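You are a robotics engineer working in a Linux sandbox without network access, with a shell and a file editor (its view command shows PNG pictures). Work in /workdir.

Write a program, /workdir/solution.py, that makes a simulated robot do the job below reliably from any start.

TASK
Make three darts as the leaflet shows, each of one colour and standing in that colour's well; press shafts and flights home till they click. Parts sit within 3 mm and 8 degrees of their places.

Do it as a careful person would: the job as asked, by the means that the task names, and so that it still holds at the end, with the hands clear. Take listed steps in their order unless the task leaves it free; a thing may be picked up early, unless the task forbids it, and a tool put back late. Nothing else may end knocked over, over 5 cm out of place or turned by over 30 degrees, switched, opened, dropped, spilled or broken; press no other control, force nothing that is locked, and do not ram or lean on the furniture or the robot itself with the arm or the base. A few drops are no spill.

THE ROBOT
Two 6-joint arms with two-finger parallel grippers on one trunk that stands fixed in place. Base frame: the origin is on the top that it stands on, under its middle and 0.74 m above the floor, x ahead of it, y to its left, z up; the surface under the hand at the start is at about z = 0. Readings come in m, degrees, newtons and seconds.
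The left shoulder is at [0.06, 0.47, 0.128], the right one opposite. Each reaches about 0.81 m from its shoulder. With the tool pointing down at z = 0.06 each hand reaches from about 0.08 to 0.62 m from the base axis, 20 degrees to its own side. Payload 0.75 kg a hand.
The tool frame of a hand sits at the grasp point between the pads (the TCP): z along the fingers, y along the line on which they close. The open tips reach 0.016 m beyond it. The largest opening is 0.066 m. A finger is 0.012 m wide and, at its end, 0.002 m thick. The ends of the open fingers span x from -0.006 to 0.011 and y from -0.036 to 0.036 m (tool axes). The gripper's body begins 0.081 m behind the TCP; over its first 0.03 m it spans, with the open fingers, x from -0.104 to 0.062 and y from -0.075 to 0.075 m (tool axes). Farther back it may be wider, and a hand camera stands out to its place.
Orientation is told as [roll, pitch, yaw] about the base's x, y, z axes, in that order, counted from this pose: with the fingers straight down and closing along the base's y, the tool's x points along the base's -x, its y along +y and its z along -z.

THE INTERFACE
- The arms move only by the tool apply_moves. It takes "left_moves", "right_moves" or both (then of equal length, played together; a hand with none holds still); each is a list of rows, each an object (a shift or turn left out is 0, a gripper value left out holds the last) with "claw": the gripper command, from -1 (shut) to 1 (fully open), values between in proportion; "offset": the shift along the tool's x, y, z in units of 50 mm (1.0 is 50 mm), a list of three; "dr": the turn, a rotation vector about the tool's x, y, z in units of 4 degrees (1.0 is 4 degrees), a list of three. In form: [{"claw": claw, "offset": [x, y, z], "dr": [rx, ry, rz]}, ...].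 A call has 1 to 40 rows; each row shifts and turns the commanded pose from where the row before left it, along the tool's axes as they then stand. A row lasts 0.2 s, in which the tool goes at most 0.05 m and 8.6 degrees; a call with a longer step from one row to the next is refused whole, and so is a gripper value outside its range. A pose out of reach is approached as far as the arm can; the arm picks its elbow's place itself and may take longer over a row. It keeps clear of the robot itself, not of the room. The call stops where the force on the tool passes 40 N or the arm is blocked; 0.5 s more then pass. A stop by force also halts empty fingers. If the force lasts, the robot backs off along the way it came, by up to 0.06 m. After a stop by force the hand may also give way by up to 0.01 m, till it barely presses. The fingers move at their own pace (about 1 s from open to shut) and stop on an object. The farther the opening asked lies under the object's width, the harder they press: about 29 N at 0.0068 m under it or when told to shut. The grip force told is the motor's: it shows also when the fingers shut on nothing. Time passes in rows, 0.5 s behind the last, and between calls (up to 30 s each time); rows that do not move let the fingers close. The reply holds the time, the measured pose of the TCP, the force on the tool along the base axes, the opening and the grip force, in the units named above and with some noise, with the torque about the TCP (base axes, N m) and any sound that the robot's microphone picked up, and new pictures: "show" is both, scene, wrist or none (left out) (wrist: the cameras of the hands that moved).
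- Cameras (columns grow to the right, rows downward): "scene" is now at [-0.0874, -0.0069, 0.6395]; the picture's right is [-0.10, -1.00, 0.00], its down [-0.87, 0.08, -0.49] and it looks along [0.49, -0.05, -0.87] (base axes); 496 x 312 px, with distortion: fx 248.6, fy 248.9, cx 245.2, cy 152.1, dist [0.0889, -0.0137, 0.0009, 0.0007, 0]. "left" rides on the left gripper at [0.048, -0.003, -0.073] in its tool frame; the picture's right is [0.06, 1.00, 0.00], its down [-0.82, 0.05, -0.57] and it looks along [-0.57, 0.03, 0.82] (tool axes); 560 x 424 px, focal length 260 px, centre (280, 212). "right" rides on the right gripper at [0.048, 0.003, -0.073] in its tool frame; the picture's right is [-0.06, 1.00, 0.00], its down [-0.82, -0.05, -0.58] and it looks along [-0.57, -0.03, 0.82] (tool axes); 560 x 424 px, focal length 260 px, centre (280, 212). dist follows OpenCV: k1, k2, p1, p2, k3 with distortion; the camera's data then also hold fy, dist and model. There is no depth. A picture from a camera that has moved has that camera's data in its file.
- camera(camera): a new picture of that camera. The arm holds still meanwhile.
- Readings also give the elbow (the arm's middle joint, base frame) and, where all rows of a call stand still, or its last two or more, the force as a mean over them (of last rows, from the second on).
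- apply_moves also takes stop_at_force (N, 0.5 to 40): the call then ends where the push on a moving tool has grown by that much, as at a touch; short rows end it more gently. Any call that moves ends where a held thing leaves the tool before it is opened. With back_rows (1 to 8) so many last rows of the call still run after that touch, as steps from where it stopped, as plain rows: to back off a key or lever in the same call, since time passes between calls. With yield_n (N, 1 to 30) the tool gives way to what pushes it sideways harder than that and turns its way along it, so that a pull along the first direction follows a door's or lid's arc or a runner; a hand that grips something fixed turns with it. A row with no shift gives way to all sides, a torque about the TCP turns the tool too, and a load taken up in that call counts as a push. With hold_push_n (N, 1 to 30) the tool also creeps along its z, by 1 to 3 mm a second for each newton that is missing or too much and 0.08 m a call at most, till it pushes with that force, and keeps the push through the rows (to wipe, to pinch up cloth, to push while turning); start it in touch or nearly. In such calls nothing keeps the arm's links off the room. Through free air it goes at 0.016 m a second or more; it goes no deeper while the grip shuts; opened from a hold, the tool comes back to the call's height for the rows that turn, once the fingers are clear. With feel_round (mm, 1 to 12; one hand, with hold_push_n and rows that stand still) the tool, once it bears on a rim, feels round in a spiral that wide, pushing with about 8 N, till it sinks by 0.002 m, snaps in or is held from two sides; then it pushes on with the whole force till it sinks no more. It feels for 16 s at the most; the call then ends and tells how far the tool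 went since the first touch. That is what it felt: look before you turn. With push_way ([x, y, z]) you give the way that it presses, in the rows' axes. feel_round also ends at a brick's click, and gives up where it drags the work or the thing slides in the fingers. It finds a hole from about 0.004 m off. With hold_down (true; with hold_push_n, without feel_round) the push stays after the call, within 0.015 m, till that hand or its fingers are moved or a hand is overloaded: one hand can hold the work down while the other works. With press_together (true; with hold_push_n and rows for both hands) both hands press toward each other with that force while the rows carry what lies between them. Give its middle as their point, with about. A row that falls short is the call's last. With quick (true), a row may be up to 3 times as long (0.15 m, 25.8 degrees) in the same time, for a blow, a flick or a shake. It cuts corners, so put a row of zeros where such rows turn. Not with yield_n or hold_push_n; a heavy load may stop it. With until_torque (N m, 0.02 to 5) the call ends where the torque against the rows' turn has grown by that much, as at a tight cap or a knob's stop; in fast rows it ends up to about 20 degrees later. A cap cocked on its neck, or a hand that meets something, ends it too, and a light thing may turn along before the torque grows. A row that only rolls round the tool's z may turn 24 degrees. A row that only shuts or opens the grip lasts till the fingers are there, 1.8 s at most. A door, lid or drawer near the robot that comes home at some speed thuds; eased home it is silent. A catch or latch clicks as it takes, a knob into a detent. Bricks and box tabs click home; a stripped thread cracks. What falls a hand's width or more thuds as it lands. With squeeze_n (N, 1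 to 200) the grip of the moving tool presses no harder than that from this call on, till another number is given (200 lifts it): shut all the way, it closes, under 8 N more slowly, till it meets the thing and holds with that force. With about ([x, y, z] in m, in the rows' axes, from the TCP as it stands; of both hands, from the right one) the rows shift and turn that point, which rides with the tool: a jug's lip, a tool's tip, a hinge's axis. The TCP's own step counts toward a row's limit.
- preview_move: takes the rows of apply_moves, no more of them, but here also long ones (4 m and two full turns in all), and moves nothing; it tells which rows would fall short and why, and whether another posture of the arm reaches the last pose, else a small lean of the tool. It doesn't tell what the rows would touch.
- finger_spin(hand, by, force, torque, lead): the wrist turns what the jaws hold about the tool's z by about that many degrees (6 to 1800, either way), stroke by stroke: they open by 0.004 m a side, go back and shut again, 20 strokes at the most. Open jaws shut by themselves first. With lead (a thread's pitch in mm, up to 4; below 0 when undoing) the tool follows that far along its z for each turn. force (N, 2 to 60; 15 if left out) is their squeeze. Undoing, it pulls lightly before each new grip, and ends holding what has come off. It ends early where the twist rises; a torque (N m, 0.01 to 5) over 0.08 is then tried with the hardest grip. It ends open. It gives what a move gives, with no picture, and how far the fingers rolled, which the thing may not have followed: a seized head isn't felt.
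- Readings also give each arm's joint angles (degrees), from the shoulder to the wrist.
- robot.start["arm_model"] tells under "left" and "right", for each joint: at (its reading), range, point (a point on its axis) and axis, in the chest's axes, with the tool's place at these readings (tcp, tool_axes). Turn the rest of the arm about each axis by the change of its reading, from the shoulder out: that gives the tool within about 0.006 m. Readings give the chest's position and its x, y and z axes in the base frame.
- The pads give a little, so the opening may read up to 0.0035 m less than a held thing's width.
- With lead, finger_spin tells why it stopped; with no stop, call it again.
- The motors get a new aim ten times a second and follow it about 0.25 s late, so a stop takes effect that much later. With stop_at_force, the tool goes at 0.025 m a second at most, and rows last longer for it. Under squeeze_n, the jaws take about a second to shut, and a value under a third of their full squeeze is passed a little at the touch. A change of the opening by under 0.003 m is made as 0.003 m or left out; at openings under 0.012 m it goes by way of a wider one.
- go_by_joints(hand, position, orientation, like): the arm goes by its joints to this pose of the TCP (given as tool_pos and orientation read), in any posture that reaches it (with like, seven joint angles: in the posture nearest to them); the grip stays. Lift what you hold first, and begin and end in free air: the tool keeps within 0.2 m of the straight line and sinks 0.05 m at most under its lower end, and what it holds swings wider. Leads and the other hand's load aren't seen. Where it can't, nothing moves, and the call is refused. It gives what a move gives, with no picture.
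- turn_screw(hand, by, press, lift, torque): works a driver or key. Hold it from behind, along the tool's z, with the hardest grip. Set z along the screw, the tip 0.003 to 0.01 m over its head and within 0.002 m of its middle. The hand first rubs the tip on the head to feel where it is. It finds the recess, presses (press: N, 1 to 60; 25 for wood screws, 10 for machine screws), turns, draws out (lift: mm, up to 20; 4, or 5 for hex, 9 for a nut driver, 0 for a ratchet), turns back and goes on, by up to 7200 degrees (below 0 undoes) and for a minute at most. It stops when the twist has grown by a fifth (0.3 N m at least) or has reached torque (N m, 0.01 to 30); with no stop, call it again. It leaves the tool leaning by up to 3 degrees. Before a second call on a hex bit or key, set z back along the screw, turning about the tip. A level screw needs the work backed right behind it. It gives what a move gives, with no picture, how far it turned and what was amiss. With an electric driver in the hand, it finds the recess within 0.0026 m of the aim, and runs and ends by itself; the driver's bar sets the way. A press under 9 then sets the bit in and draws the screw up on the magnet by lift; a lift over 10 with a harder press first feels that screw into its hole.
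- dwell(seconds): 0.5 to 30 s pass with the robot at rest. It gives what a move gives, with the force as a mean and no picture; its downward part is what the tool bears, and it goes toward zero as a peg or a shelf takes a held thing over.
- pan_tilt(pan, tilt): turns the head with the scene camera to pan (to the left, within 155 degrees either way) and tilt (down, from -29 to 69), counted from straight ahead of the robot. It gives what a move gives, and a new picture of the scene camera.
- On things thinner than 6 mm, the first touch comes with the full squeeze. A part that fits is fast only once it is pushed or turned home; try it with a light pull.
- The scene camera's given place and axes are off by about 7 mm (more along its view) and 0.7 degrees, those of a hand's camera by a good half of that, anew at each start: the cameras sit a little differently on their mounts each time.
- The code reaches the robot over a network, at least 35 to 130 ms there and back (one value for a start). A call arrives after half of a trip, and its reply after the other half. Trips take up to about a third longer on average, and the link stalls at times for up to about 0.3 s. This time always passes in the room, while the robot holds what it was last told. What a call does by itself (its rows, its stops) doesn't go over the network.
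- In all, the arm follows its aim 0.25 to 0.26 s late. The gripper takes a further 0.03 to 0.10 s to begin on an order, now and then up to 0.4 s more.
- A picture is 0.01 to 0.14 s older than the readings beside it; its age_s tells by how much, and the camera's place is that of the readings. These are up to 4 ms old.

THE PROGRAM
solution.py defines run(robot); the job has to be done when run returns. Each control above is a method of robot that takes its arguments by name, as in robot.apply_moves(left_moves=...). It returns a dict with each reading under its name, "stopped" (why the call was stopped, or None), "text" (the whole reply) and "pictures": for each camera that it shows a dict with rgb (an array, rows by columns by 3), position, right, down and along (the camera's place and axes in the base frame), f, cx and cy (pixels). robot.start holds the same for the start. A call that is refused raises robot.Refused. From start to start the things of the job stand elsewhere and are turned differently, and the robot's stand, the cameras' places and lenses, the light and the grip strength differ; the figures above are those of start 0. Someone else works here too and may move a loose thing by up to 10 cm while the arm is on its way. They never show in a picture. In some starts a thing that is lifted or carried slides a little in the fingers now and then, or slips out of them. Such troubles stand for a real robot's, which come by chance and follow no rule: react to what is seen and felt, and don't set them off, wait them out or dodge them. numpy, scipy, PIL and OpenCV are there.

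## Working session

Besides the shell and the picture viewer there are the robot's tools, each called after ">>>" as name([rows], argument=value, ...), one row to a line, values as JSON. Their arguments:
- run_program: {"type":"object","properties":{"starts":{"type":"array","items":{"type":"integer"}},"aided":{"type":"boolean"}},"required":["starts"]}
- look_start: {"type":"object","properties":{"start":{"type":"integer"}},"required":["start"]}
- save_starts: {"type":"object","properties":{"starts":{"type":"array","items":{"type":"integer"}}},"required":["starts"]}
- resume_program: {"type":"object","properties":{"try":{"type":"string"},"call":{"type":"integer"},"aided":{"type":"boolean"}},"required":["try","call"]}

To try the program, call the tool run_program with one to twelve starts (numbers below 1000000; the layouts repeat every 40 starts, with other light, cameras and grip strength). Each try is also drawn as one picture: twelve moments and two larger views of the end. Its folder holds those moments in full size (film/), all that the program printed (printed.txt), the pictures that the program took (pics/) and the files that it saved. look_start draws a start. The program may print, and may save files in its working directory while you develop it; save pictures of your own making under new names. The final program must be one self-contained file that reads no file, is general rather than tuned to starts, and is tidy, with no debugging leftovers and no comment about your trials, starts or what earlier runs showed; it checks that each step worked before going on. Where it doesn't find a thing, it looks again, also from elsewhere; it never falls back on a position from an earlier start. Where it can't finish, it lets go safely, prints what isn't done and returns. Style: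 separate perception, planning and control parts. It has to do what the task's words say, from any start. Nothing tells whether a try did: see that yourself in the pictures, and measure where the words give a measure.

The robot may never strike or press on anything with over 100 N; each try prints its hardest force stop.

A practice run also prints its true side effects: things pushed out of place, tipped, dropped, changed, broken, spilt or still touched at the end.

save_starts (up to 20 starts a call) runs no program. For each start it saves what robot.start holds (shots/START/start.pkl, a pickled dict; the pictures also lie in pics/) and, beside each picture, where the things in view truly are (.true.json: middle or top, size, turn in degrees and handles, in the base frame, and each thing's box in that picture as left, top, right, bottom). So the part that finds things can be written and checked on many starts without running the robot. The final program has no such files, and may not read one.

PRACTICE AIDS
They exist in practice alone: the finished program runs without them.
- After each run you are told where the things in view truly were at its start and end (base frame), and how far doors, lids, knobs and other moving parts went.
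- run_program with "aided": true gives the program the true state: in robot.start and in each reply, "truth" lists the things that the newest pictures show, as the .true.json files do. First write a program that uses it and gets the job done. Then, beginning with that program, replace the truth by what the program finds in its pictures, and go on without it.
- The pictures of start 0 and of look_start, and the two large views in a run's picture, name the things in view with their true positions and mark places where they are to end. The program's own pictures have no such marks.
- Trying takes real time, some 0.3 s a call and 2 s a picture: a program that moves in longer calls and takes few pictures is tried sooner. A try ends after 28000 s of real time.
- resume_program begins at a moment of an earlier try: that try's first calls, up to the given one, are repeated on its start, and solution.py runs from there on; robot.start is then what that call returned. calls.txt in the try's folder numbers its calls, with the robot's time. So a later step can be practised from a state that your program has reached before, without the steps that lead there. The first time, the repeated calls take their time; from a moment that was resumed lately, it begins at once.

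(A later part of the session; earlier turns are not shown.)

```bash
cd /workdir; dev/py dev/final.py; wc -l solution.py; diff tmp/final_v10.py solution.py; df -h /workdir | tail -1; ls
```

```text
undefined set()
2775 lines
2774 solution.py
1897a1898
>     places = ((9, 0), (15, 0), (22, 0), (12, 3), (12, -3), (18, 7), (18, -7))      # millimetres behind and aside
1901c1902
<                 arms.values(), np.arange(8) * 45 * DEG, turns, ((9, 0), (15, 0), (22, 0), (12, 3), (12, -3))):
---
>                 arms.values(), np.arange(8) * 45 * DEG, turns, places):
/dev/vda        252G   62G   20G  77% /
dev
pics
runs
shots
solution.py
src
start0
tmp
```

>>> run_program(starts=[1020,1021,1022,1023,1024,1025,1026,1027,1028,1029,1030,1031])

```text
start 1020: the program ran to its end; ended at 710 s after 479 calls; force stops 0; side effects: none; picture: runs/046_start1020/film.png
truly, at the start (base frame, m): dart stand middle [0.265, -0.015, 0.016], turned -83.0 degrees; red dart nose middle [0.18, -0.005, 0.014], turned -160.0 degrees; brass collar middle [0.244, -0.176, 0.015], turned -73.0 degrees; blue dart nose middle [0.404, -0.097, 0.014], turned -53.0 degrees; brass collar middle [0.362, -0.174, 0.015], turned 34.0 degrees; green dart nose middle [0.221, 0.17, 0.023], turned 109.0 degrees; brass collar middle [0.193, -0.155, 0.007], turned 177.0 degrees; red dart shaft middle [0.391, 0.187, 0.071], turned -90.0 degrees; red dart flight middle [0.433, -0.365, 0.023], turned -5.0 degrees; blue dart shaft middle [0.391, 0.317, 0.071], turned -90.0 degrees; blue dart flight middle [0.236, -0.424, 0.014], turned -176.0 degrees; green dart shaft middle [0.391, 0.252, 0.071], turned -90.0 degrees; green dart flight middle [0.175, -0.348, 0.011], turned 43.0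 degrees; flight board middle [0.329, -0.279, 0.011], turned -90.0 degrees; shaft board middle [0.331, 0.253, 0.017], turned -90.0 degrees; dart leaflet middle [0.577, -0.014, 0.133], turned -90.0 degrees
truly, at the end (base frame, m): dart stand middle [0.265, -0.015, 0.016], turned -83.0 degrees; red dart nose middle [0.256, 0.06, 0.036], turned -161.0 degrees; brass collar middle [0.265, -0.014, 0.056], turned -57.0 degrees; blue dart nose middle [0.265, -0.014, 0.036], turned -52.0 degrees; brass collar middle [0.275, -0.089, 0.056], turned 48.0 degrees; green dart nose middle [0.275, -0.089, 0.036], turned -24.0 degrees; brass collar middle [0.256, 0.06, 0.056], turned 75.0 degrees; red dart shaft middle [0.256, 0.06, 0.096], turned -178.0 degrees; red dart flight middle [0.257, 0.064, 0.166], turned 165.0 degrees; blue dart shaft middle [0.265, -0.014, 0.096], turned -120.0 degrees; blue dart flight middle [0.268, -0.011, 0.166], turned 134.0 degrees; green dart shaft middle [0.275, -0.089, 0.096], turned 117.0 degrees; green dart flight middle [0.279, -0.087, 0.166], turned 120.0 degrees; flight board middle [0.33, -0.278, 0.011], turned -90.0 degrees; shaft board middle [0.331, 0.253, 0.017], turned -90.0 degrees; dart leaflet middle [0.577, -0.014, 0.133], turned -90.0 degrees
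All three darts are made.

start 1021: the program ran to its end; ended at 833 s after 526 calls; force stops 0; side effects: none; picture: runs/046_start1021/film.png
truly, at the start (base frame, m): dart stand middle [0.268, -0.055, 0.016], turned -86.0 degrees; red dart nose middle [0.429, 0.144, 0.023], turned 133.0 degrees; brass collar middle [0.128, 0.038, 0.006], turned -54.0 degrees; blue dart nose middle [0.354, -0.034, 0.014], turned -37.0 degrees; brass collar middle [0.158, -0.111, 0.006], turned -140.0 degrees; green dart nose middle [0.183, 0.225, 0.023], turned 55.0 degrees; brass collar middle [0.184, -0.35, 0.015], turned 58.0 degrees; red dart shaft middle [0.387, 0.153, 0.071], turned -92.0 degrees; red dart flight middle [0.344, -0.427, 0.011], turned 102.0 degrees; blue dart shaft middle [0.391, 0.283, 0.071], turned -92.0 degrees; blue dart flight middle [0.441, -0.306, 0.023], turned 128.0 degrees; green dart shaft middle [0.389, 0.218, 0.071], turned -92.0 degrees; green dart flight middle [0.357, -0.185, 0.014], turned 39.0 degrees; flight board middle [0.313, -0.311, 0.011], turned -92.0 degrees; shaft board middle [0.329, 0.22, 0.017], turned -92.0 degrees; dart leaflet middle [0.568, -0.054, 0.133], turned -92.0 degrees
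truly, at the end (base frame, m): dart stand middle [0.268, -0.055, 0.016], turned -86.0 degrees; red dart nose middle [0.262, 0.019, 0.036], turned -89.0 degrees; brass collar middle [0.263, 0.019, 0.056], turned -69.0 degrees; blue dart nose middle [0.268, -0.056, 0.036], turned -35.0 degrees; brass collar middle [0.268, -0.056, 0.056], turned -126.0 degrees; green dart nose middle [0.273, -0.131, 0.036], turned 141.0 degrees; brass collar middle [0.273, -0.131, 0.056], turned 20.0 degrees; red dart shaft middle [0.263, 0.019, 0.096], turned -151.0 degrees; red dart flight middle [0.266, 0.022, 0.166], turned 118.0 degrees; blue dart shaft middle [0.268, -0.056, 0.096], turned -166.0 degrees; blue dart flight middle [0.264, -0.054, 0.166], turned -118.0 degrees; green dart shaft middle [0.273, -0.131, 0.096], turned 116.0 degrees; green dart flight middle [0.274, -0.126, 0.166], turned 164.0 degrees; flight board middle [0.313, -0.311, 0.011], turned -92.0 degrees; shaft board middle [0.329, 0.22, 0.017], turned -92.0 degrees; dart leaflet middle [0.568, -0.054, 0.133], turned -92.0 degrees
Setback with the red dart: the red nose is not where it was.
Setback with the green dart: the green nose is not seen where it should be.
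All three darts are made.

start 1022: the program ran to its end; ended at 745 s after 502 calls; force stops 0; side effects: none; picture: runs/046_start1022/film.png
truly, at the start (base frame, m): dart stand middle [0.277, -0.024, 0.016], turned -89.0 degrees; red dart nose middle [0.416, 0.164, 0.023], turned -1.0 degrees; blue dart nose middle [0.55, 0.397, 0.014], turned -108.0 degrees; green dart nose middle [0.36, 0.07, 0.014], turned 33.0 degrees; brass collar middle [0.232, -0.204, 0.015], turned 119.0 degrees; red dart shaft middle [0.387, 0.155, 0.071], turned -91.0 degrees; red dart flight middle [0.394, -0.062, 0.014], turned -73.0 degrees; blue dart shaft middle [0.39, 0.285, 0.071], turned -91.0 degrees; blue dart flight middle [0.411, 0.025, 0.014], turned 129.0 degrees; green dart shaft middle [0.388, 0.22, 0.071], turned -91.0 degrees; green dart flight middle [0.264, -0.448, 0.007], turned 37.0 degrees; flight board middle [0.315, -0.31, 0.011], turned -91.0 degrees; shaft board middle [0.328, 0.221, 0.017], turned -91.0 degrees; dart leaflet middle [0.568, -0.051, 0.133], turned -91.0 degrees
truly, at the end (base frame, m): dart stand middle [0.277, -0.024, 0.016], turned -89.0 degrees; brass collar middle [0.278, -0.099, 0.056], turned -166.0 degrees; blue dart nose middle [0.277, -0.024, 0.036], turned 40.0 degrees; green dart nose middle [0.278, -0.099, 0.036], turned 153.0 degrees; brass collar middle [0.278, -0.024, 0.056], turned -46.0 degrees; red dart shaft middle [0.276, 0.051, 0.096], turned 180.0 degrees; red dart flight middle [0.274, 0.055, 0.166], turned -151.0 degrees; blue dart shaft middle [0.277, -0.024, 0.096], turned -1.0 degrees; blue dart flight middle [0.279, -0.028, 0.166], turned 18.0 degrees; green dart shaft middle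 [0.278, -0.099, 0.096], turned -16.0 degrees; green dart flight middle [0.275, -0.097, 0.166], turned -130.0 degrees; flight board middle [0.315, -0.31, 0.011], turned -91.0 degrees; shaft board middle [0.328, 0.221, 0.017], turned -91.0 degrees; dart leaflet middle [0.568, -0.051, 0.133], turned -91.0 degrees
All three darts are made.

start 1023: the program ran to its end; ended at 1319 s after 861 calls; force stops 0; side effects: none; picture: runs/046_start1023/film.png
truly, at the start (base frame, m): dart stand middle [0.296, -0.03, 0.016], turned -98.0 degrees; red dart nose middle [0.157, 0.009, 0.014], turned -54.0 degrees; brass collar middle [0.431, -0.299, 0.015], turned 135.0 degrees; blue dart nose middle [0.363, 0.183, 0.023], turned -10.0 degrees; brass collar middle [0.215, -0.28, 0.015], turned -89.0 degrees; green dart nose middle [0.157, 0.175, 0.009], turned 89.0 degrees; brass collar middle [0.176, -0.309, 0.007], turned -86.0 degrees; red dart shaft middle [0.389, 0.161, 0.071], turned -89.0 degrees; red dart flight middle [0.304, -0.395, 0.023], turned -72.0 degrees; blue dart shaft middle [0.388, 0.291, 0.071], turned -89.0 degrees; blue dart flight middle [0.4, -0.438, 0.014], turned -170.0 degrees; green dart shaft middle [0.389, 0.226, 0.071], turned -89.0 degrees; green dart flight middle [0.31, -0.255, 0.023], turned -116.0 degrees; shaft board middle [0.328, 0.226, 0.017], turned -90.0 degrees; flight board middle [0.333, -0.305, 0.011], turned -89.0 degrees; dart leaflet middle [0.577, -0.038, 0.133], turned -89.0 degrees
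truly, at the end (base frame, m): dart stand middle [0.295, -0.029, 0.016], turned -98.0 degrees; red dart nose middle [0.305, 0.045, 0.036], turned -52.0 degrees; brass collar middle [0.285, -0.104, 0.056], turned 165.0 degrees; blue dart nose middle [0.295, -0.03, 0.036], turned -90.0 degrees; brass collar middle [0.295, -0.029, 0.056], turned 121.0 degrees; green dart nose middle [0.285, -0.104, 0.036], turned 40.0 degrees; brass collar middle [0.306, 0.044, 0.056], turned 79.0 degrees; red dart shaft middle [0.305, 0.045, 0.096], turned -30.0 degrees; red dart flight middle [0.303, 0.049, 0.166], turned -150.0 degrees; blue dart shaft middle [0.295, -0.03, 0.096], turned -46.0 degrees; blue dart flight middle [0.296, -0.025, 0.166], turned 166.0 degrees; green dart shaft middle [0.285, -0.104, 0.096], turned -138.0 degrees; green dart flight middle [0.288, -0.1, 0.166], turned 140.0 degrees; flight board middle [0.334, -0.305, 0.011], turned -89.0 degrees; shaft board middle [0.328, 0.227, 0.017], turned -89.0 degrees; dart leaflet middle [0.577, -0.038, 0.133], turned -89.0 degrees
Setback with the green dart: the green nose is not seen where it should be.
Setback with the green dart: the green nose is not seen where it should be.
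Setback with the green dart: the green shaft calls for another grip.
Setback with the green dart: the green shaft is not where it was.
Setback with the green dart: the green shaft is not where it was.
All three darts are made.

start 1024: the program ran to its end; ended at 690 s after 458 calls; force stops 0; side effects: none; picture: runs/046_start1024/film.png
truly, at the start (base frame, m): dart stand middle [0.294, -0.025, 0.016], turned -83.0 degrees; red dart nose middle [0.433, 0.409, 0.014], turned -102.0 degrees; brass collar middle [0.298, -0.385, 0.015], turned 3.0 degrees; blue dart nose middle [0.197, 0.205, 0.023], turned 177.0 degrees; brass collar middle [0.148, 0.071, 0.006], turned -178.0 degrees; green dart nose middle [0.17, 0.028, 0.014], turned -152.0 degrees; brass collar middle [0.426, -0.071, 0.006], turned -96.0 degrees; red dart shaft middle [0.379, 0.165, 0.071], turned -92.0 degrees; red dart flight middle [0.405, -0.281, 0.023], turned -103.0 degrees; blue dart shaft middle [0.382, 0.295, 0.071], turned -92.0 degrees; blue dart flight middle [0.169, -0.1, 0.014], turned -143.0 degrees; green dart shaft middle [0.381, 0.23, 0.071], turned -92.0 degrees; green dart flight middle [0.425, -0.346, 0.023], turned 159.0 degrees; shaft board middle [0.32, 0.232, 0.017], turned -92.0 degrees; dart leaflet middle [0.559, -0.041, 0.133], turned -92.0 degrees; flight board middle [0.305, -0.299, 0.011], turned -92.0 degrees
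truly, at the end (base frame, m): dart stand middle [0.294, -0.025, 0.016], turned -83.0 degrees; red dart nose middle [0.284, 0.049, 0.036], turned -102.0 degrees; brass collar middle [0.302, -0.099, 0.056], turned 44.0 degrees; blue dart nose middle [0.294, -0.025, 0.036], turned 27.0 degrees; brass collar middle [0.284, 0.049, 0.056], turned 169.0 degrees; green dart nose middle [0.303, -0.099, 0.036], turned -47.0 degrees; brass collar middle [0.294, -0.025, 0.056], turned 62.0 degrees; red dart shaft middle [0.284, 0.049, 0.096], turned 16.0 degrees; red dart flight middle [0.286, 0.053, 0.166], turned 156.0 degrees; blue dart shaft middle [0.294, -0.025, 0.096], turned -134.0 degrees; blue dart flight middle [0.293, -0.03, 0.166], turned -15.0 degrees; green dart shaft middle [0.303, -0.099, 0.096], turned -104.0 degrees; green dart flight middle [0.304, -0.095, 0.166], turned 163.0 degrees; flight board middle [0.305, -0.299, 0.011], turned -92.0 degrees; shaft board middle [0.32, 0.232, 0.017], turned -92.0 degrees; dart leaflet middle [0.559, -0.041, 0.133], turned -92.0 degrees
All three darts are made.

start 1025: the program ran to its end; ended at 782 s after 508 calls; force stops 0; side effects: none; picture: runs/046_start1025/film.png
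truly, at the start (base frame, m): dart stand middle [0.242, -0.009, 0.016], turned -84.0 degrees; red dart nose middle [0.34, 0.437, 0.014], turned -92.0 degrees; brass collar middle [0.346, -0.464, 0.006], turned -11.0 degrees; blue dart nose middle [0.2, 0.31, 0.023], turned 47.0 degrees; brass collar middle [0.355, 0.065, 0.006], turned 124.0 degrees; green dart nose middle [0.27, 0.188, 0.023], turned 177.0 degrees; brass collar middle [0.193, -0.303, 0.015], turned 69.0 degrees; red dart shaft middle [0.375, 0.174, 0.071], turned -89.0 degrees; red dart flight middle [0.395, -0.116, 0.014], turned 50.0 degrees; blue dart shaft middle [0.373, 0.304, 0.071], turned -89.0 degrees; blue dart flight middle [0.238, -0.167, 0.007], turned -55.0 degrees; green dart shaft middle [0.374, 0.238, 0.071], turned -89.0 degrees; green dart flight middle [0.194, -0.171, 0.014], turned -62.0 degrees; shaft board middle [0.314, 0.238, 0.017], turned -89.0 degrees; flight board middle [0.32, -0.293, 0.011], turned -89.0 degrees; dart leaflet middle [0.563, -0.025, 0.133], turned -89.0 degrees
truly, at the end (base frame, m): dart stand middle [0.242, -0.009, 0.016], turned -84.0 degrees; red dart nose middle [0.235, 0.066, 0.036], turned -86.0 degrees; brass collar middle [0.242, -0.009, 0.056], turned -62.0 degrees; blue dart nose middle [0.242, -0.009, 0.036], turned 136.0 degrees; brass collar middle [0.249, -0.084, 0.056], turned 149.0 degrees; green dart nose middle [0.25, -0.084, 0.036], turned -35.0 degrees; brass collar middle [0.235, 0.066, 0.056], turned 59.0 degrees; red dart shaft middle [0.235, 0.066, 0.096], turned -26.0 degrees; red dart flight middle [0.239, 0.068, 0.166], turned 119.0 degrees; blue dart shaft middle [0.242, -0.009, 0.096], turned 164.0 degrees; blue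 dart flight middle [0.239, -0.006, 0.166], turned -135.0 degrees; green dart shaft middle [0.25, -0.084, 0.096], turned -30.0 degrees; green dart flight middle [0.25, -0.079, 0.166], turned 176.0 degrees; flight board middle [0.32, -0.293, 0.011], turned -89.0 degrees; shaft board middle [0.314, 0.238, 0.017], turned -89.0 degrees; dart leaflet middle [0.563, -0.025, 0.133], turned -89.0 degrees
All three darts are made.

start 1026: the program ran to its end; ended at 723 s after 461 calls; force stops 0; side effects: none; picture: runs/046_start1026/film.png
truly, at the start (base frame, m): dart stand middle [0.245, -0.024, 0.016], turned -92.0 degrees; red dart nose middle [0.438, 0.282, 0.023], turned 44.0 degrees; brass collar middle [0.46, -0.265, 0.015], turned -132.0 degrees; blue dart nose middle [0.125, 0.042, 0.014], turned 83.0 degrees; brass collar middle [0.192, -0.343, 0.015], turned 34.0 degrees; green dart nose middle [0.297, 0.353, 0.023], turned 68.0 degrees; brass collar middle [0.453, -0.299, 0.015], turned 120.0 degrees; red dart shaft middle [0.369, 0.187, 0.071], turned -87.0 degrees; red dart flight middle [0.359, -0.121, 0.014], turned 75.0 degrees; blue dart shaft middle [0.362, 0.316, 0.071], turned -87.0 degrees; blue dart flight middle [0.353, -0.449, 0.014], turned 158.0 degrees; green dart shaft middle [0.365, 0.252, 0.071], turned -87.0 degrees; green dart flight middle [0.419, 0.004, 0.014], turned -162.0 degrees; flight board middle [0.337, -0.282, 0.011], turned -87.0 degrees; shaft board middle [0.305, 0.248, 0.017], turned -87.0 degrees; dart leaflet middle [0.567, -0.003, 0.133], turned -87.0 degrees
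truly, at the end (base frame, m): dart stand middle [0.245, -0.024, 0.016], turned -92.0 degrees; red dart nose middle [0.248, 0.051, 0.036], turned 42.0 degrees; brass collar middle [0.245, -0.024, 0.056], turned -102.0 degrees; blue dart nose middle [0.245, -0.024, 0.036], turned 83.0 degrees; brass collar middle [0.248, 0.051, 0.056], turned -53.0 degrees; green dart nose middle [0.242, -0.099, 0.036], turned 55.0 degrees; brass collar middle [0.242, -0.099, 0.056], turned 150.0 degrees; red dart shaft middle [0.248, 0.051, 0.096], turned 150.0 degrees; red dart flight middle [0.25, 0.055, 0.166], turned 149.0 degrees; blue dart shaft middle [0.245, -0.024, 0.096], turned -134.0 degrees; blue dart flight middle [0.248, -0.021, 0.166], turned 133.0 degrees; green dart shaft middle [0.242, -0.099, 0.096], turned -15.0 degrees; green dart flight middle [0.242, -0.103, 0.166], turned -1.0 degrees; flight board middle [0.337, -0.282, 0.011], turned -87.0 degrees; shaft board middle [0.305, 0.248, 0.017], turned -87.0 degrees; dart leaflet middle [0.567, -0.003, 0.133], turned -87.0 degrees
All three darts are made.

start 1027: the program ran to its end; ended at 894 s after 569 calls; force stops 0; side effects: none; picture: runs/046_start1027/film.png
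truly, at the start (base frame, m): dart stand middle [0.295, -0.03, 0.016], turned -85.0 degrees; red dart nose middle [0.388, -0.056, 0.014], turned -87.0 degrees; brass collar middle [0.378, 0.016, 0.006], turned 0.0 degrees; blue dart nose middle [0.415, 0.338, 0.023], turned -77.0 degrees; green dart nose middle [0.265, 0.175, 0.023], turned -162.0 degrees; brass collar middle [0.38, -0.186, 0.015], turned 177.0 degrees; red dart shaft middle [0.389, 0.181, 0.071], turned -89.0 degrees; red dart flight middle [0.463, -0.269, 0.023], turned 159.0 degrees; blue dart shaft middle [0.386, 0.311, 0.071], turned -89.0 degrees; blue dart flight middle [0.24, -0.249, 0.023], turned 58.0 degrees; green dart shaft middle [0.388, 0.246, 0.071], turned -89.0 degrees; green dart flight middle [0.288, -0.416, 0.009], turned -28.0 degrees; flight board middle [0.341, -0.286, 0.011], turned -88.0 degrees; shaft board middle [0.327, 0.245, 0.017], turned -89.0 degrees; dart leaflet middle [0.581, -0.015, 0.133], turned -88.0 degrees
truly, at the end (base frame, m): dart stand middle [0.295, -0.03, 0.016], turned -85.0 degrees; red dart nose middle [0.29, 0.045, 0.036], turned -73.0 degrees; blue dart nose middle [0.295, -0.03, 0.036], turned -9.0 degrees; brass collar middle [0.301, -0.104, 0.056], turned 150.0 degrees; green dart nose middle [0.301, -0.104, 0.036], turned 90.0 degrees; brass collar middle [0.295, -0.03, 0.056], turned 102.0 degrees; red dart shaft middle [0.29, 0.045, 0.096], turned 166.0 degrees; red dart flight middle [0.287, 0.048, 0.166], turned -145.0 degrees; blue dart shaft middle [0.295, -0.03, 0.096], turned -14.0 degrees; blue dart flight middle [0.296, -0.026, 0.166], turned 165.0 degrees; green dart shaft middle [0.301, -0.104, 0.096], turned -7.0 degrees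; green dart flight middle [0.305, -0.104, 0.166], turned 93.0 degrees; flight board middle [0.34, -0.286, 0.011], turned -89.0 degrees; shaft board middle [0.326, 0.246, 0.017], turned -89.0 degrees; dart leaflet middle [0.581, -0.015, 0.133], turned -88.0 degrees
All three darts are made.

start 1028: the program ran to its end; ended at 804 s after 532 calls; force stops 0; side effects: none; picture: runs/046_start1028/film.png
truly, at the start (base frame, m): dart stand middle [0.276, -0.019, 0.016], turned -92.0 degrees; red dart nose middle [0.419, 0.436, 0.014], turned 22.0 degrees; blue dart nose middle [0.22, 0.325, 0.023], turned 38.0 degrees; green dart nose middle [0.437, 0.098, 0.014], turned 97.0 degrees; brass collar middle [0.173, -0.192, 0.015], turned -156.0 degrees; red dart shaft middle [0.38, 0.173, 0.071], turned -90.0 degrees; red dart flight middle [0.292, -0.163, 0.007], turned -120.0 degrees; blue dart shaft middle [0.38, 0.303, 0.071], turned -90.0 degrees; blue dart flight middle [0.426, -0.155, 0.007], turned -112.0 degrees; green dart shaft middle [0.38, 0.238, 0.071], turned -90.0 degrees; green dart flight middle [0.382, -0.05, 0.014], turned -149.0 degrees; dart leaflet middle [0.566, -0.028, 0.133], turned -90.0 degrees; shaft board middle [0.32, 0.238, 0.017], turned -90.0 degrees; flight board middle [0.32, -0.293, 0.011], turned -90.0 degrees
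truly, at the end (base frame, m): dart stand middle [0.276, -0.019, 0.016], turned -92.0 degrees; red dart nose middle [0.279, 0.057, 0.036], turned 143.0 degrees; brass collar middle [0.279, 0.056, 0.056], turned -83.0 degrees; blue dart nose middle [0.276, -0.019, 0.036], turned 36.0 degrees; brass collar middle [0.273, -0.094, 0.056], turned 19.0 degrees; green dart nose middle [0.273, -0.094, 0.036], turned -58.0 degrees; brass collar middle [0.276, -0.019, 0.056], turned -8.0 degrees; red dart shaft middle [0.279, 0.057, 0.096], turned -15.0 degrees; red dart flight middle [0.277, 0.06, 0.166], turned -150.0 degrees; blue dart shaft middle [0.276, -0.019, 0.096], turned -16.0 degrees; blue dart flight middle [0.28, -0.017, 0.166], turned 119.0 degrees; green dart shaft middle [0.273, -0.094, 0.096], turned -30.0 degrees; green dart flight middle [0.274, -0.09, 0.166], turned 167.0 degrees; flight board middle [0.32, -0.293, 0.011], turned -90.0 degrees; shaft board middle [0.32, 0.238, 0.017], turned -90.0 degrees; dart leaflet middle [0.566, -0.028, 0.133], turned -90.0 degrees
All three darts are made.

start 1029: the program ran to its end; ended at 781 s after 505 calls; force stops 0; side effects: none; picture: runs/046_start1029/film.png
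truly, at the start (base frame, m): dart stand middle [0.272, -0.031, 0.016], turned -99.0 degrees; red dart nose middle [0.206, 0.198, 0.023], turned -158.0 degrees; blue dart nose middle [0.462, 0.345, 0.023], turned -16.0 degrees; brass collar middle [0.287, -0.488, 0.006], turned 144.0 degrees; green dart nose middle [0.178, -0.003, 0.014], turned 99.0 degrees; brass collar middle [0.31, -0.19, 0.015], turned 18.0 degrees; red dart shaft middle [0.38, 0.173, 0.071], turned -90.0 degrees; red dart flight middle [0.426, -0.376, 0.023], turned 131.0 degrees; blue dart shaft middle [0.38, 0.303, 0.071], turned -90.0 degrees; blue dart flight middle [0.383, -0.14, 0.014], turned 39.0 degrees; green dart shaft middle [0.38, 0.238, 0.071], turned -90.0 degrees; green dart flight middle [0.209, -0.249, 0.023], turned 103.0 degrees; shaft board middle [0.32, 0.238, 0.017], turned -90.0 degrees; dart leaflet middle [0.566, -0.028, 0.133], turned -90.0 degrees; flight board middle [0.32, -0.293, 0.011], turned -90.0 degrees
truly, at the end (base frame, m): dart stand middle [0.272, -0.031, 0.016], turned -99.0 degrees; red dart nose middle [0.283, 0.042, 0.036], turned -157.0 degrees; brass collar middle [0.26, -0.105, 0.056], turned -89.0 degrees; blue dart nose middle [0.273, -0.032, 0.036], turned 146.0 degrees; brass collar middle [0.283, 0.042, 0.056], turned -2.0 degrees; green dart nose middle [0.261, -0.106, 0.036], turned 101.0 degrees; brass collar middle [0.273, -0.031, 0.056], turned 30.0 degrees; red dart shaft middle [0.283, 0.042, 0.096], turned -44.0 degrees; red dart flight middle [0.286, 0.045, 0.166], turned 129.0 degrees; blue dart shaft middle [0.273, -0.032, 0.096], turned -90.0 degrees; blue dart flight middle [0.276, -0.028, 0.166], turned 132.0 degrees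; green dart shaft middle [0.261, -0.106, 0.096], turned -166.0 degrees; green dart flight middle [0.262, -0.101, 0.166], turned 163.0 degrees; flight board middle [0.32, -0.293, 0.011], turned -90.0 degrees; shaft board middle [0.319, 0.239, 0.017], turned -90.0 degrees; dart leaflet middle [0.566, -0.028, 0.133], turned -90.0 degrees
All three darts are made.

start 1030: the program ran to its end; ended at 880 s after 552 calls; force stops 0; side effects: none; picture: runs/046_start1030/film.png
truly, at the start (base frame, m): dart stand middle [0.257, -0.031, 0.016], turned -91.0 degrees; red dart nose middle [0.411, 0.053, 0.014], turned -5.0 degrees; brass collar middle [0.439, -0.362, 0.015], turned -29.0 degrees; blue dart nose middle [0.345, 0.036, 0.014], turned 78.0 degrees; brass collar middle [0.33, -0.244, 0.015], turned 172.0 degrees; green dart nose middle [0.172, -0.041, 0.014], turned 58.0 degrees; brass collar middle [0.457, -0.324, 0.015], turned -174.0 degrees; red dart shaft middle [0.38, 0.173, 0.071], turned -90.0 degrees; red dart flight middle [0.177, -0.289, 0.023], turned -85.0 degrees; blue dart shaft middle [0.38, 0.303, 0.071], turned -90.0 degrees; blue dart flight middle [0.325, -0.425, 0.007], turned -87.0 degrees; green dart shaft middle [0.38, 0.238, 0.071], turned -90.0 degrees; green dart flight middle [0.409, -0.126, 0.014], turned 151.0 degrees; flight board middle [0.32, -0.293, 0.011], turned -90.0 degrees; dart leaflet middle [0.566, -0.028, 0.133], turned -90.0 degrees; shaft board middle [0.32, 0.238, 0.017], turned -90.0 degrees
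truly, at the end (base frame, m): dart stand middle [0.257, -0.031, 0.016], turned -91.0 degrees; red dart nose middle [0.259, 0.043, 0.036], turned -5.0 degrees; brass collar middle [0.255, -0.107, 0.056], turned 18.0 degrees; blue dart nose middle [0.257, -0.032, 0.036], turned 79.0 degrees; brass collar middle [0.257, -0.031, 0.056], turned -97.0 degrees; green dart nose middle [0.255, -0.107, 0.036], turned 59.0 degrees; brass collar middle [0.259, 0.043, 0.056], turned 137.0 degrees; red dart shaft middle [0.259, 0.043, 0.096], turned -45.0 degrees; red dart flight middle [0.264, 0.043, 0.166], turned 89.0 degrees; blue dart shaft middle [0.257, -0.032, 0.096], turned -90.0 degrees; blue dart flight middle [0.261, -0.029, 0.166], turned 122.0 degrees; green dart shaft middle [0.255, -0.107, 0.096], turned -14.0 degrees; green dart flight middle [0.258, -0.111, 0.166], turned 32.0 degrees; flight board middle [0.32, -0.293, 0.011], turned -90.0 degrees; shaft board middle [0.319, 0.238, 0.017], turned -90.0 degrees; dart leaflet middle [0.566, -0.028, 0.133], turned -90.0 degrees
All three darts are made.

start 1031: the program ran to its end; ended at 780 s after 515 calls; force stops 0; side effects: none; picture: runs/046_start1031/film.png
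truly, at the start (base frame, m): dart stand middle [0.245, -0.013, 0.016], turned -82.0 degrees; red dart nose middle [0.409, 0.055, 0.014], turned 74.0 degrees; brass collar middle [0.176, -0.304, 0.015], turned 46.0 degrees; blue dart nose middle [0.351, 0.018, 0.014], turned -59.0 degrees; brass collar middle [0.407, -0.334, 0.015], turned -112.0 degrees; brass collar middle [0.201, -0.377, 0.015], turned 175.0 degrees; red dart shaft middle [0.368, 0.18, 0.071], turned -90.0 degrees; red dart flight middle [0.428, -0.377, 0.023], turned -47.0 degrees; blue dart shaft middle [0.369, 0.31, 0.071], turned -90.0 degrees; blue dart flight middle [0.404, -0.105, 0.014], turned 10.0 degrees; green dart shaft middle [0.369, 0.245, 0.071], turned -90.0 degrees; green dart flight middle [0.345, -0.452, 0.014], turned 178.0 degrees; flight board middle [0.305, -0.286, 0.011], turned -90.0 degrees; dart leaflet middle [0.553, -0.022, 0.133], turned -90.0 degrees; shaft board middle [0.308, 0.245, 0.017], turned -90.0 degrees
truly, at the end (base frame, m): dart stand middle [0.245, -0.013, 0.016], turned -82.0 degrees; red dart nose middle [0.234, 0.06, 0.036], turned 73.0 degrees; brass collar middle [0.245, -0.013, 0.056], turned 151.0 degrees; blue dart nose middle [0.245, -0.013, 0.036], turned -59.0 degrees; brass collar middle [0.255, -0.088, 0.056], turned 142.0 degrees; green dart nose middle [0.255, -0.088, 0.036], turned 52.0 degrees; brass collar middle [0.233, 0.06, 0.056], turned 86.0 degrees; red dart shaft middle [0.234, 0.06, 0.096], turned -16.0 degrees; red dart flight middle [0.234, 0.065, 0.166], turned 173.0 degrees; blue dart shaft middle [0.245, -0.013, 0.096], turned -43.0 degrees; blue dart flight middle [0.246, -0.009, 0.166], turned 161.0 degrees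; green dart shaft middle [0.255, -0.088, 0.096], turned 121.0 degrees; green dart flight middle [0.257, -0.083, 0.166], turned 164.0 degrees; flight board middle [0.306, -0.286, 0.011], turned -90.0 degrees; shaft board middle [0.308, 0.245, 0.017], turned -90.0 degrees; dart leaflet middle [0.553, -0.022, 0.133], turned -90.0 degrees
All three darts are made.
```

```bash
cd /workdir; cp solution.py tmp/final_v11.py; cp -r src tmp/src_v11; cat dev/last.py; dev/py dev/last.py 046_start1022 046_start1027; cat runs/046_start1023/printed.txt; ls runs/046_start1023 | head; ls runs/046_start1023/pics | wc -l
```

```text
# last.py tags : the last two pictures that the program took in each run
import sys,glob,cv2,numpy as np
T=[]
for tag in sys.argv[1:]:
    fs=sorted(glob.glob('/workdir/runs/*%s/pics/*.png'%tag),key=lambda f:int(f.split('/')[-1].split('_')[0]))
    fs=[f for f in fs if 'scene' not in f][-2:]
    for f in fs:
        im=cv2.resize(cv2.imread(f),(448,339),interpolation=cv2.INTER_AREA); cv2.putText(im,tag[-4:],(4,18),0,0.6,(0,255,255),2); T.append(im)
T+=[T[0]*0]*(-len(T)%4)
cv2.imwrite('/workdir/tmp/a.png',np.vstack([np.hstack(T[i:i+4]) for i in range(0,len(T),4)]))
Setback with the green dart: the green nose is not seen where it should be.
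Setback with the green dart: the green nose is not seen where it should be.
Setback with the green dart: the green shaft calls for another grip.
Setback with the green dart: the green shaft is not where it was.
Setback with the green dart: the green shaft is not where it was.
All three darts are made.
calls.txt
film
film.png
pics
printed.txt
solution.py
448
```

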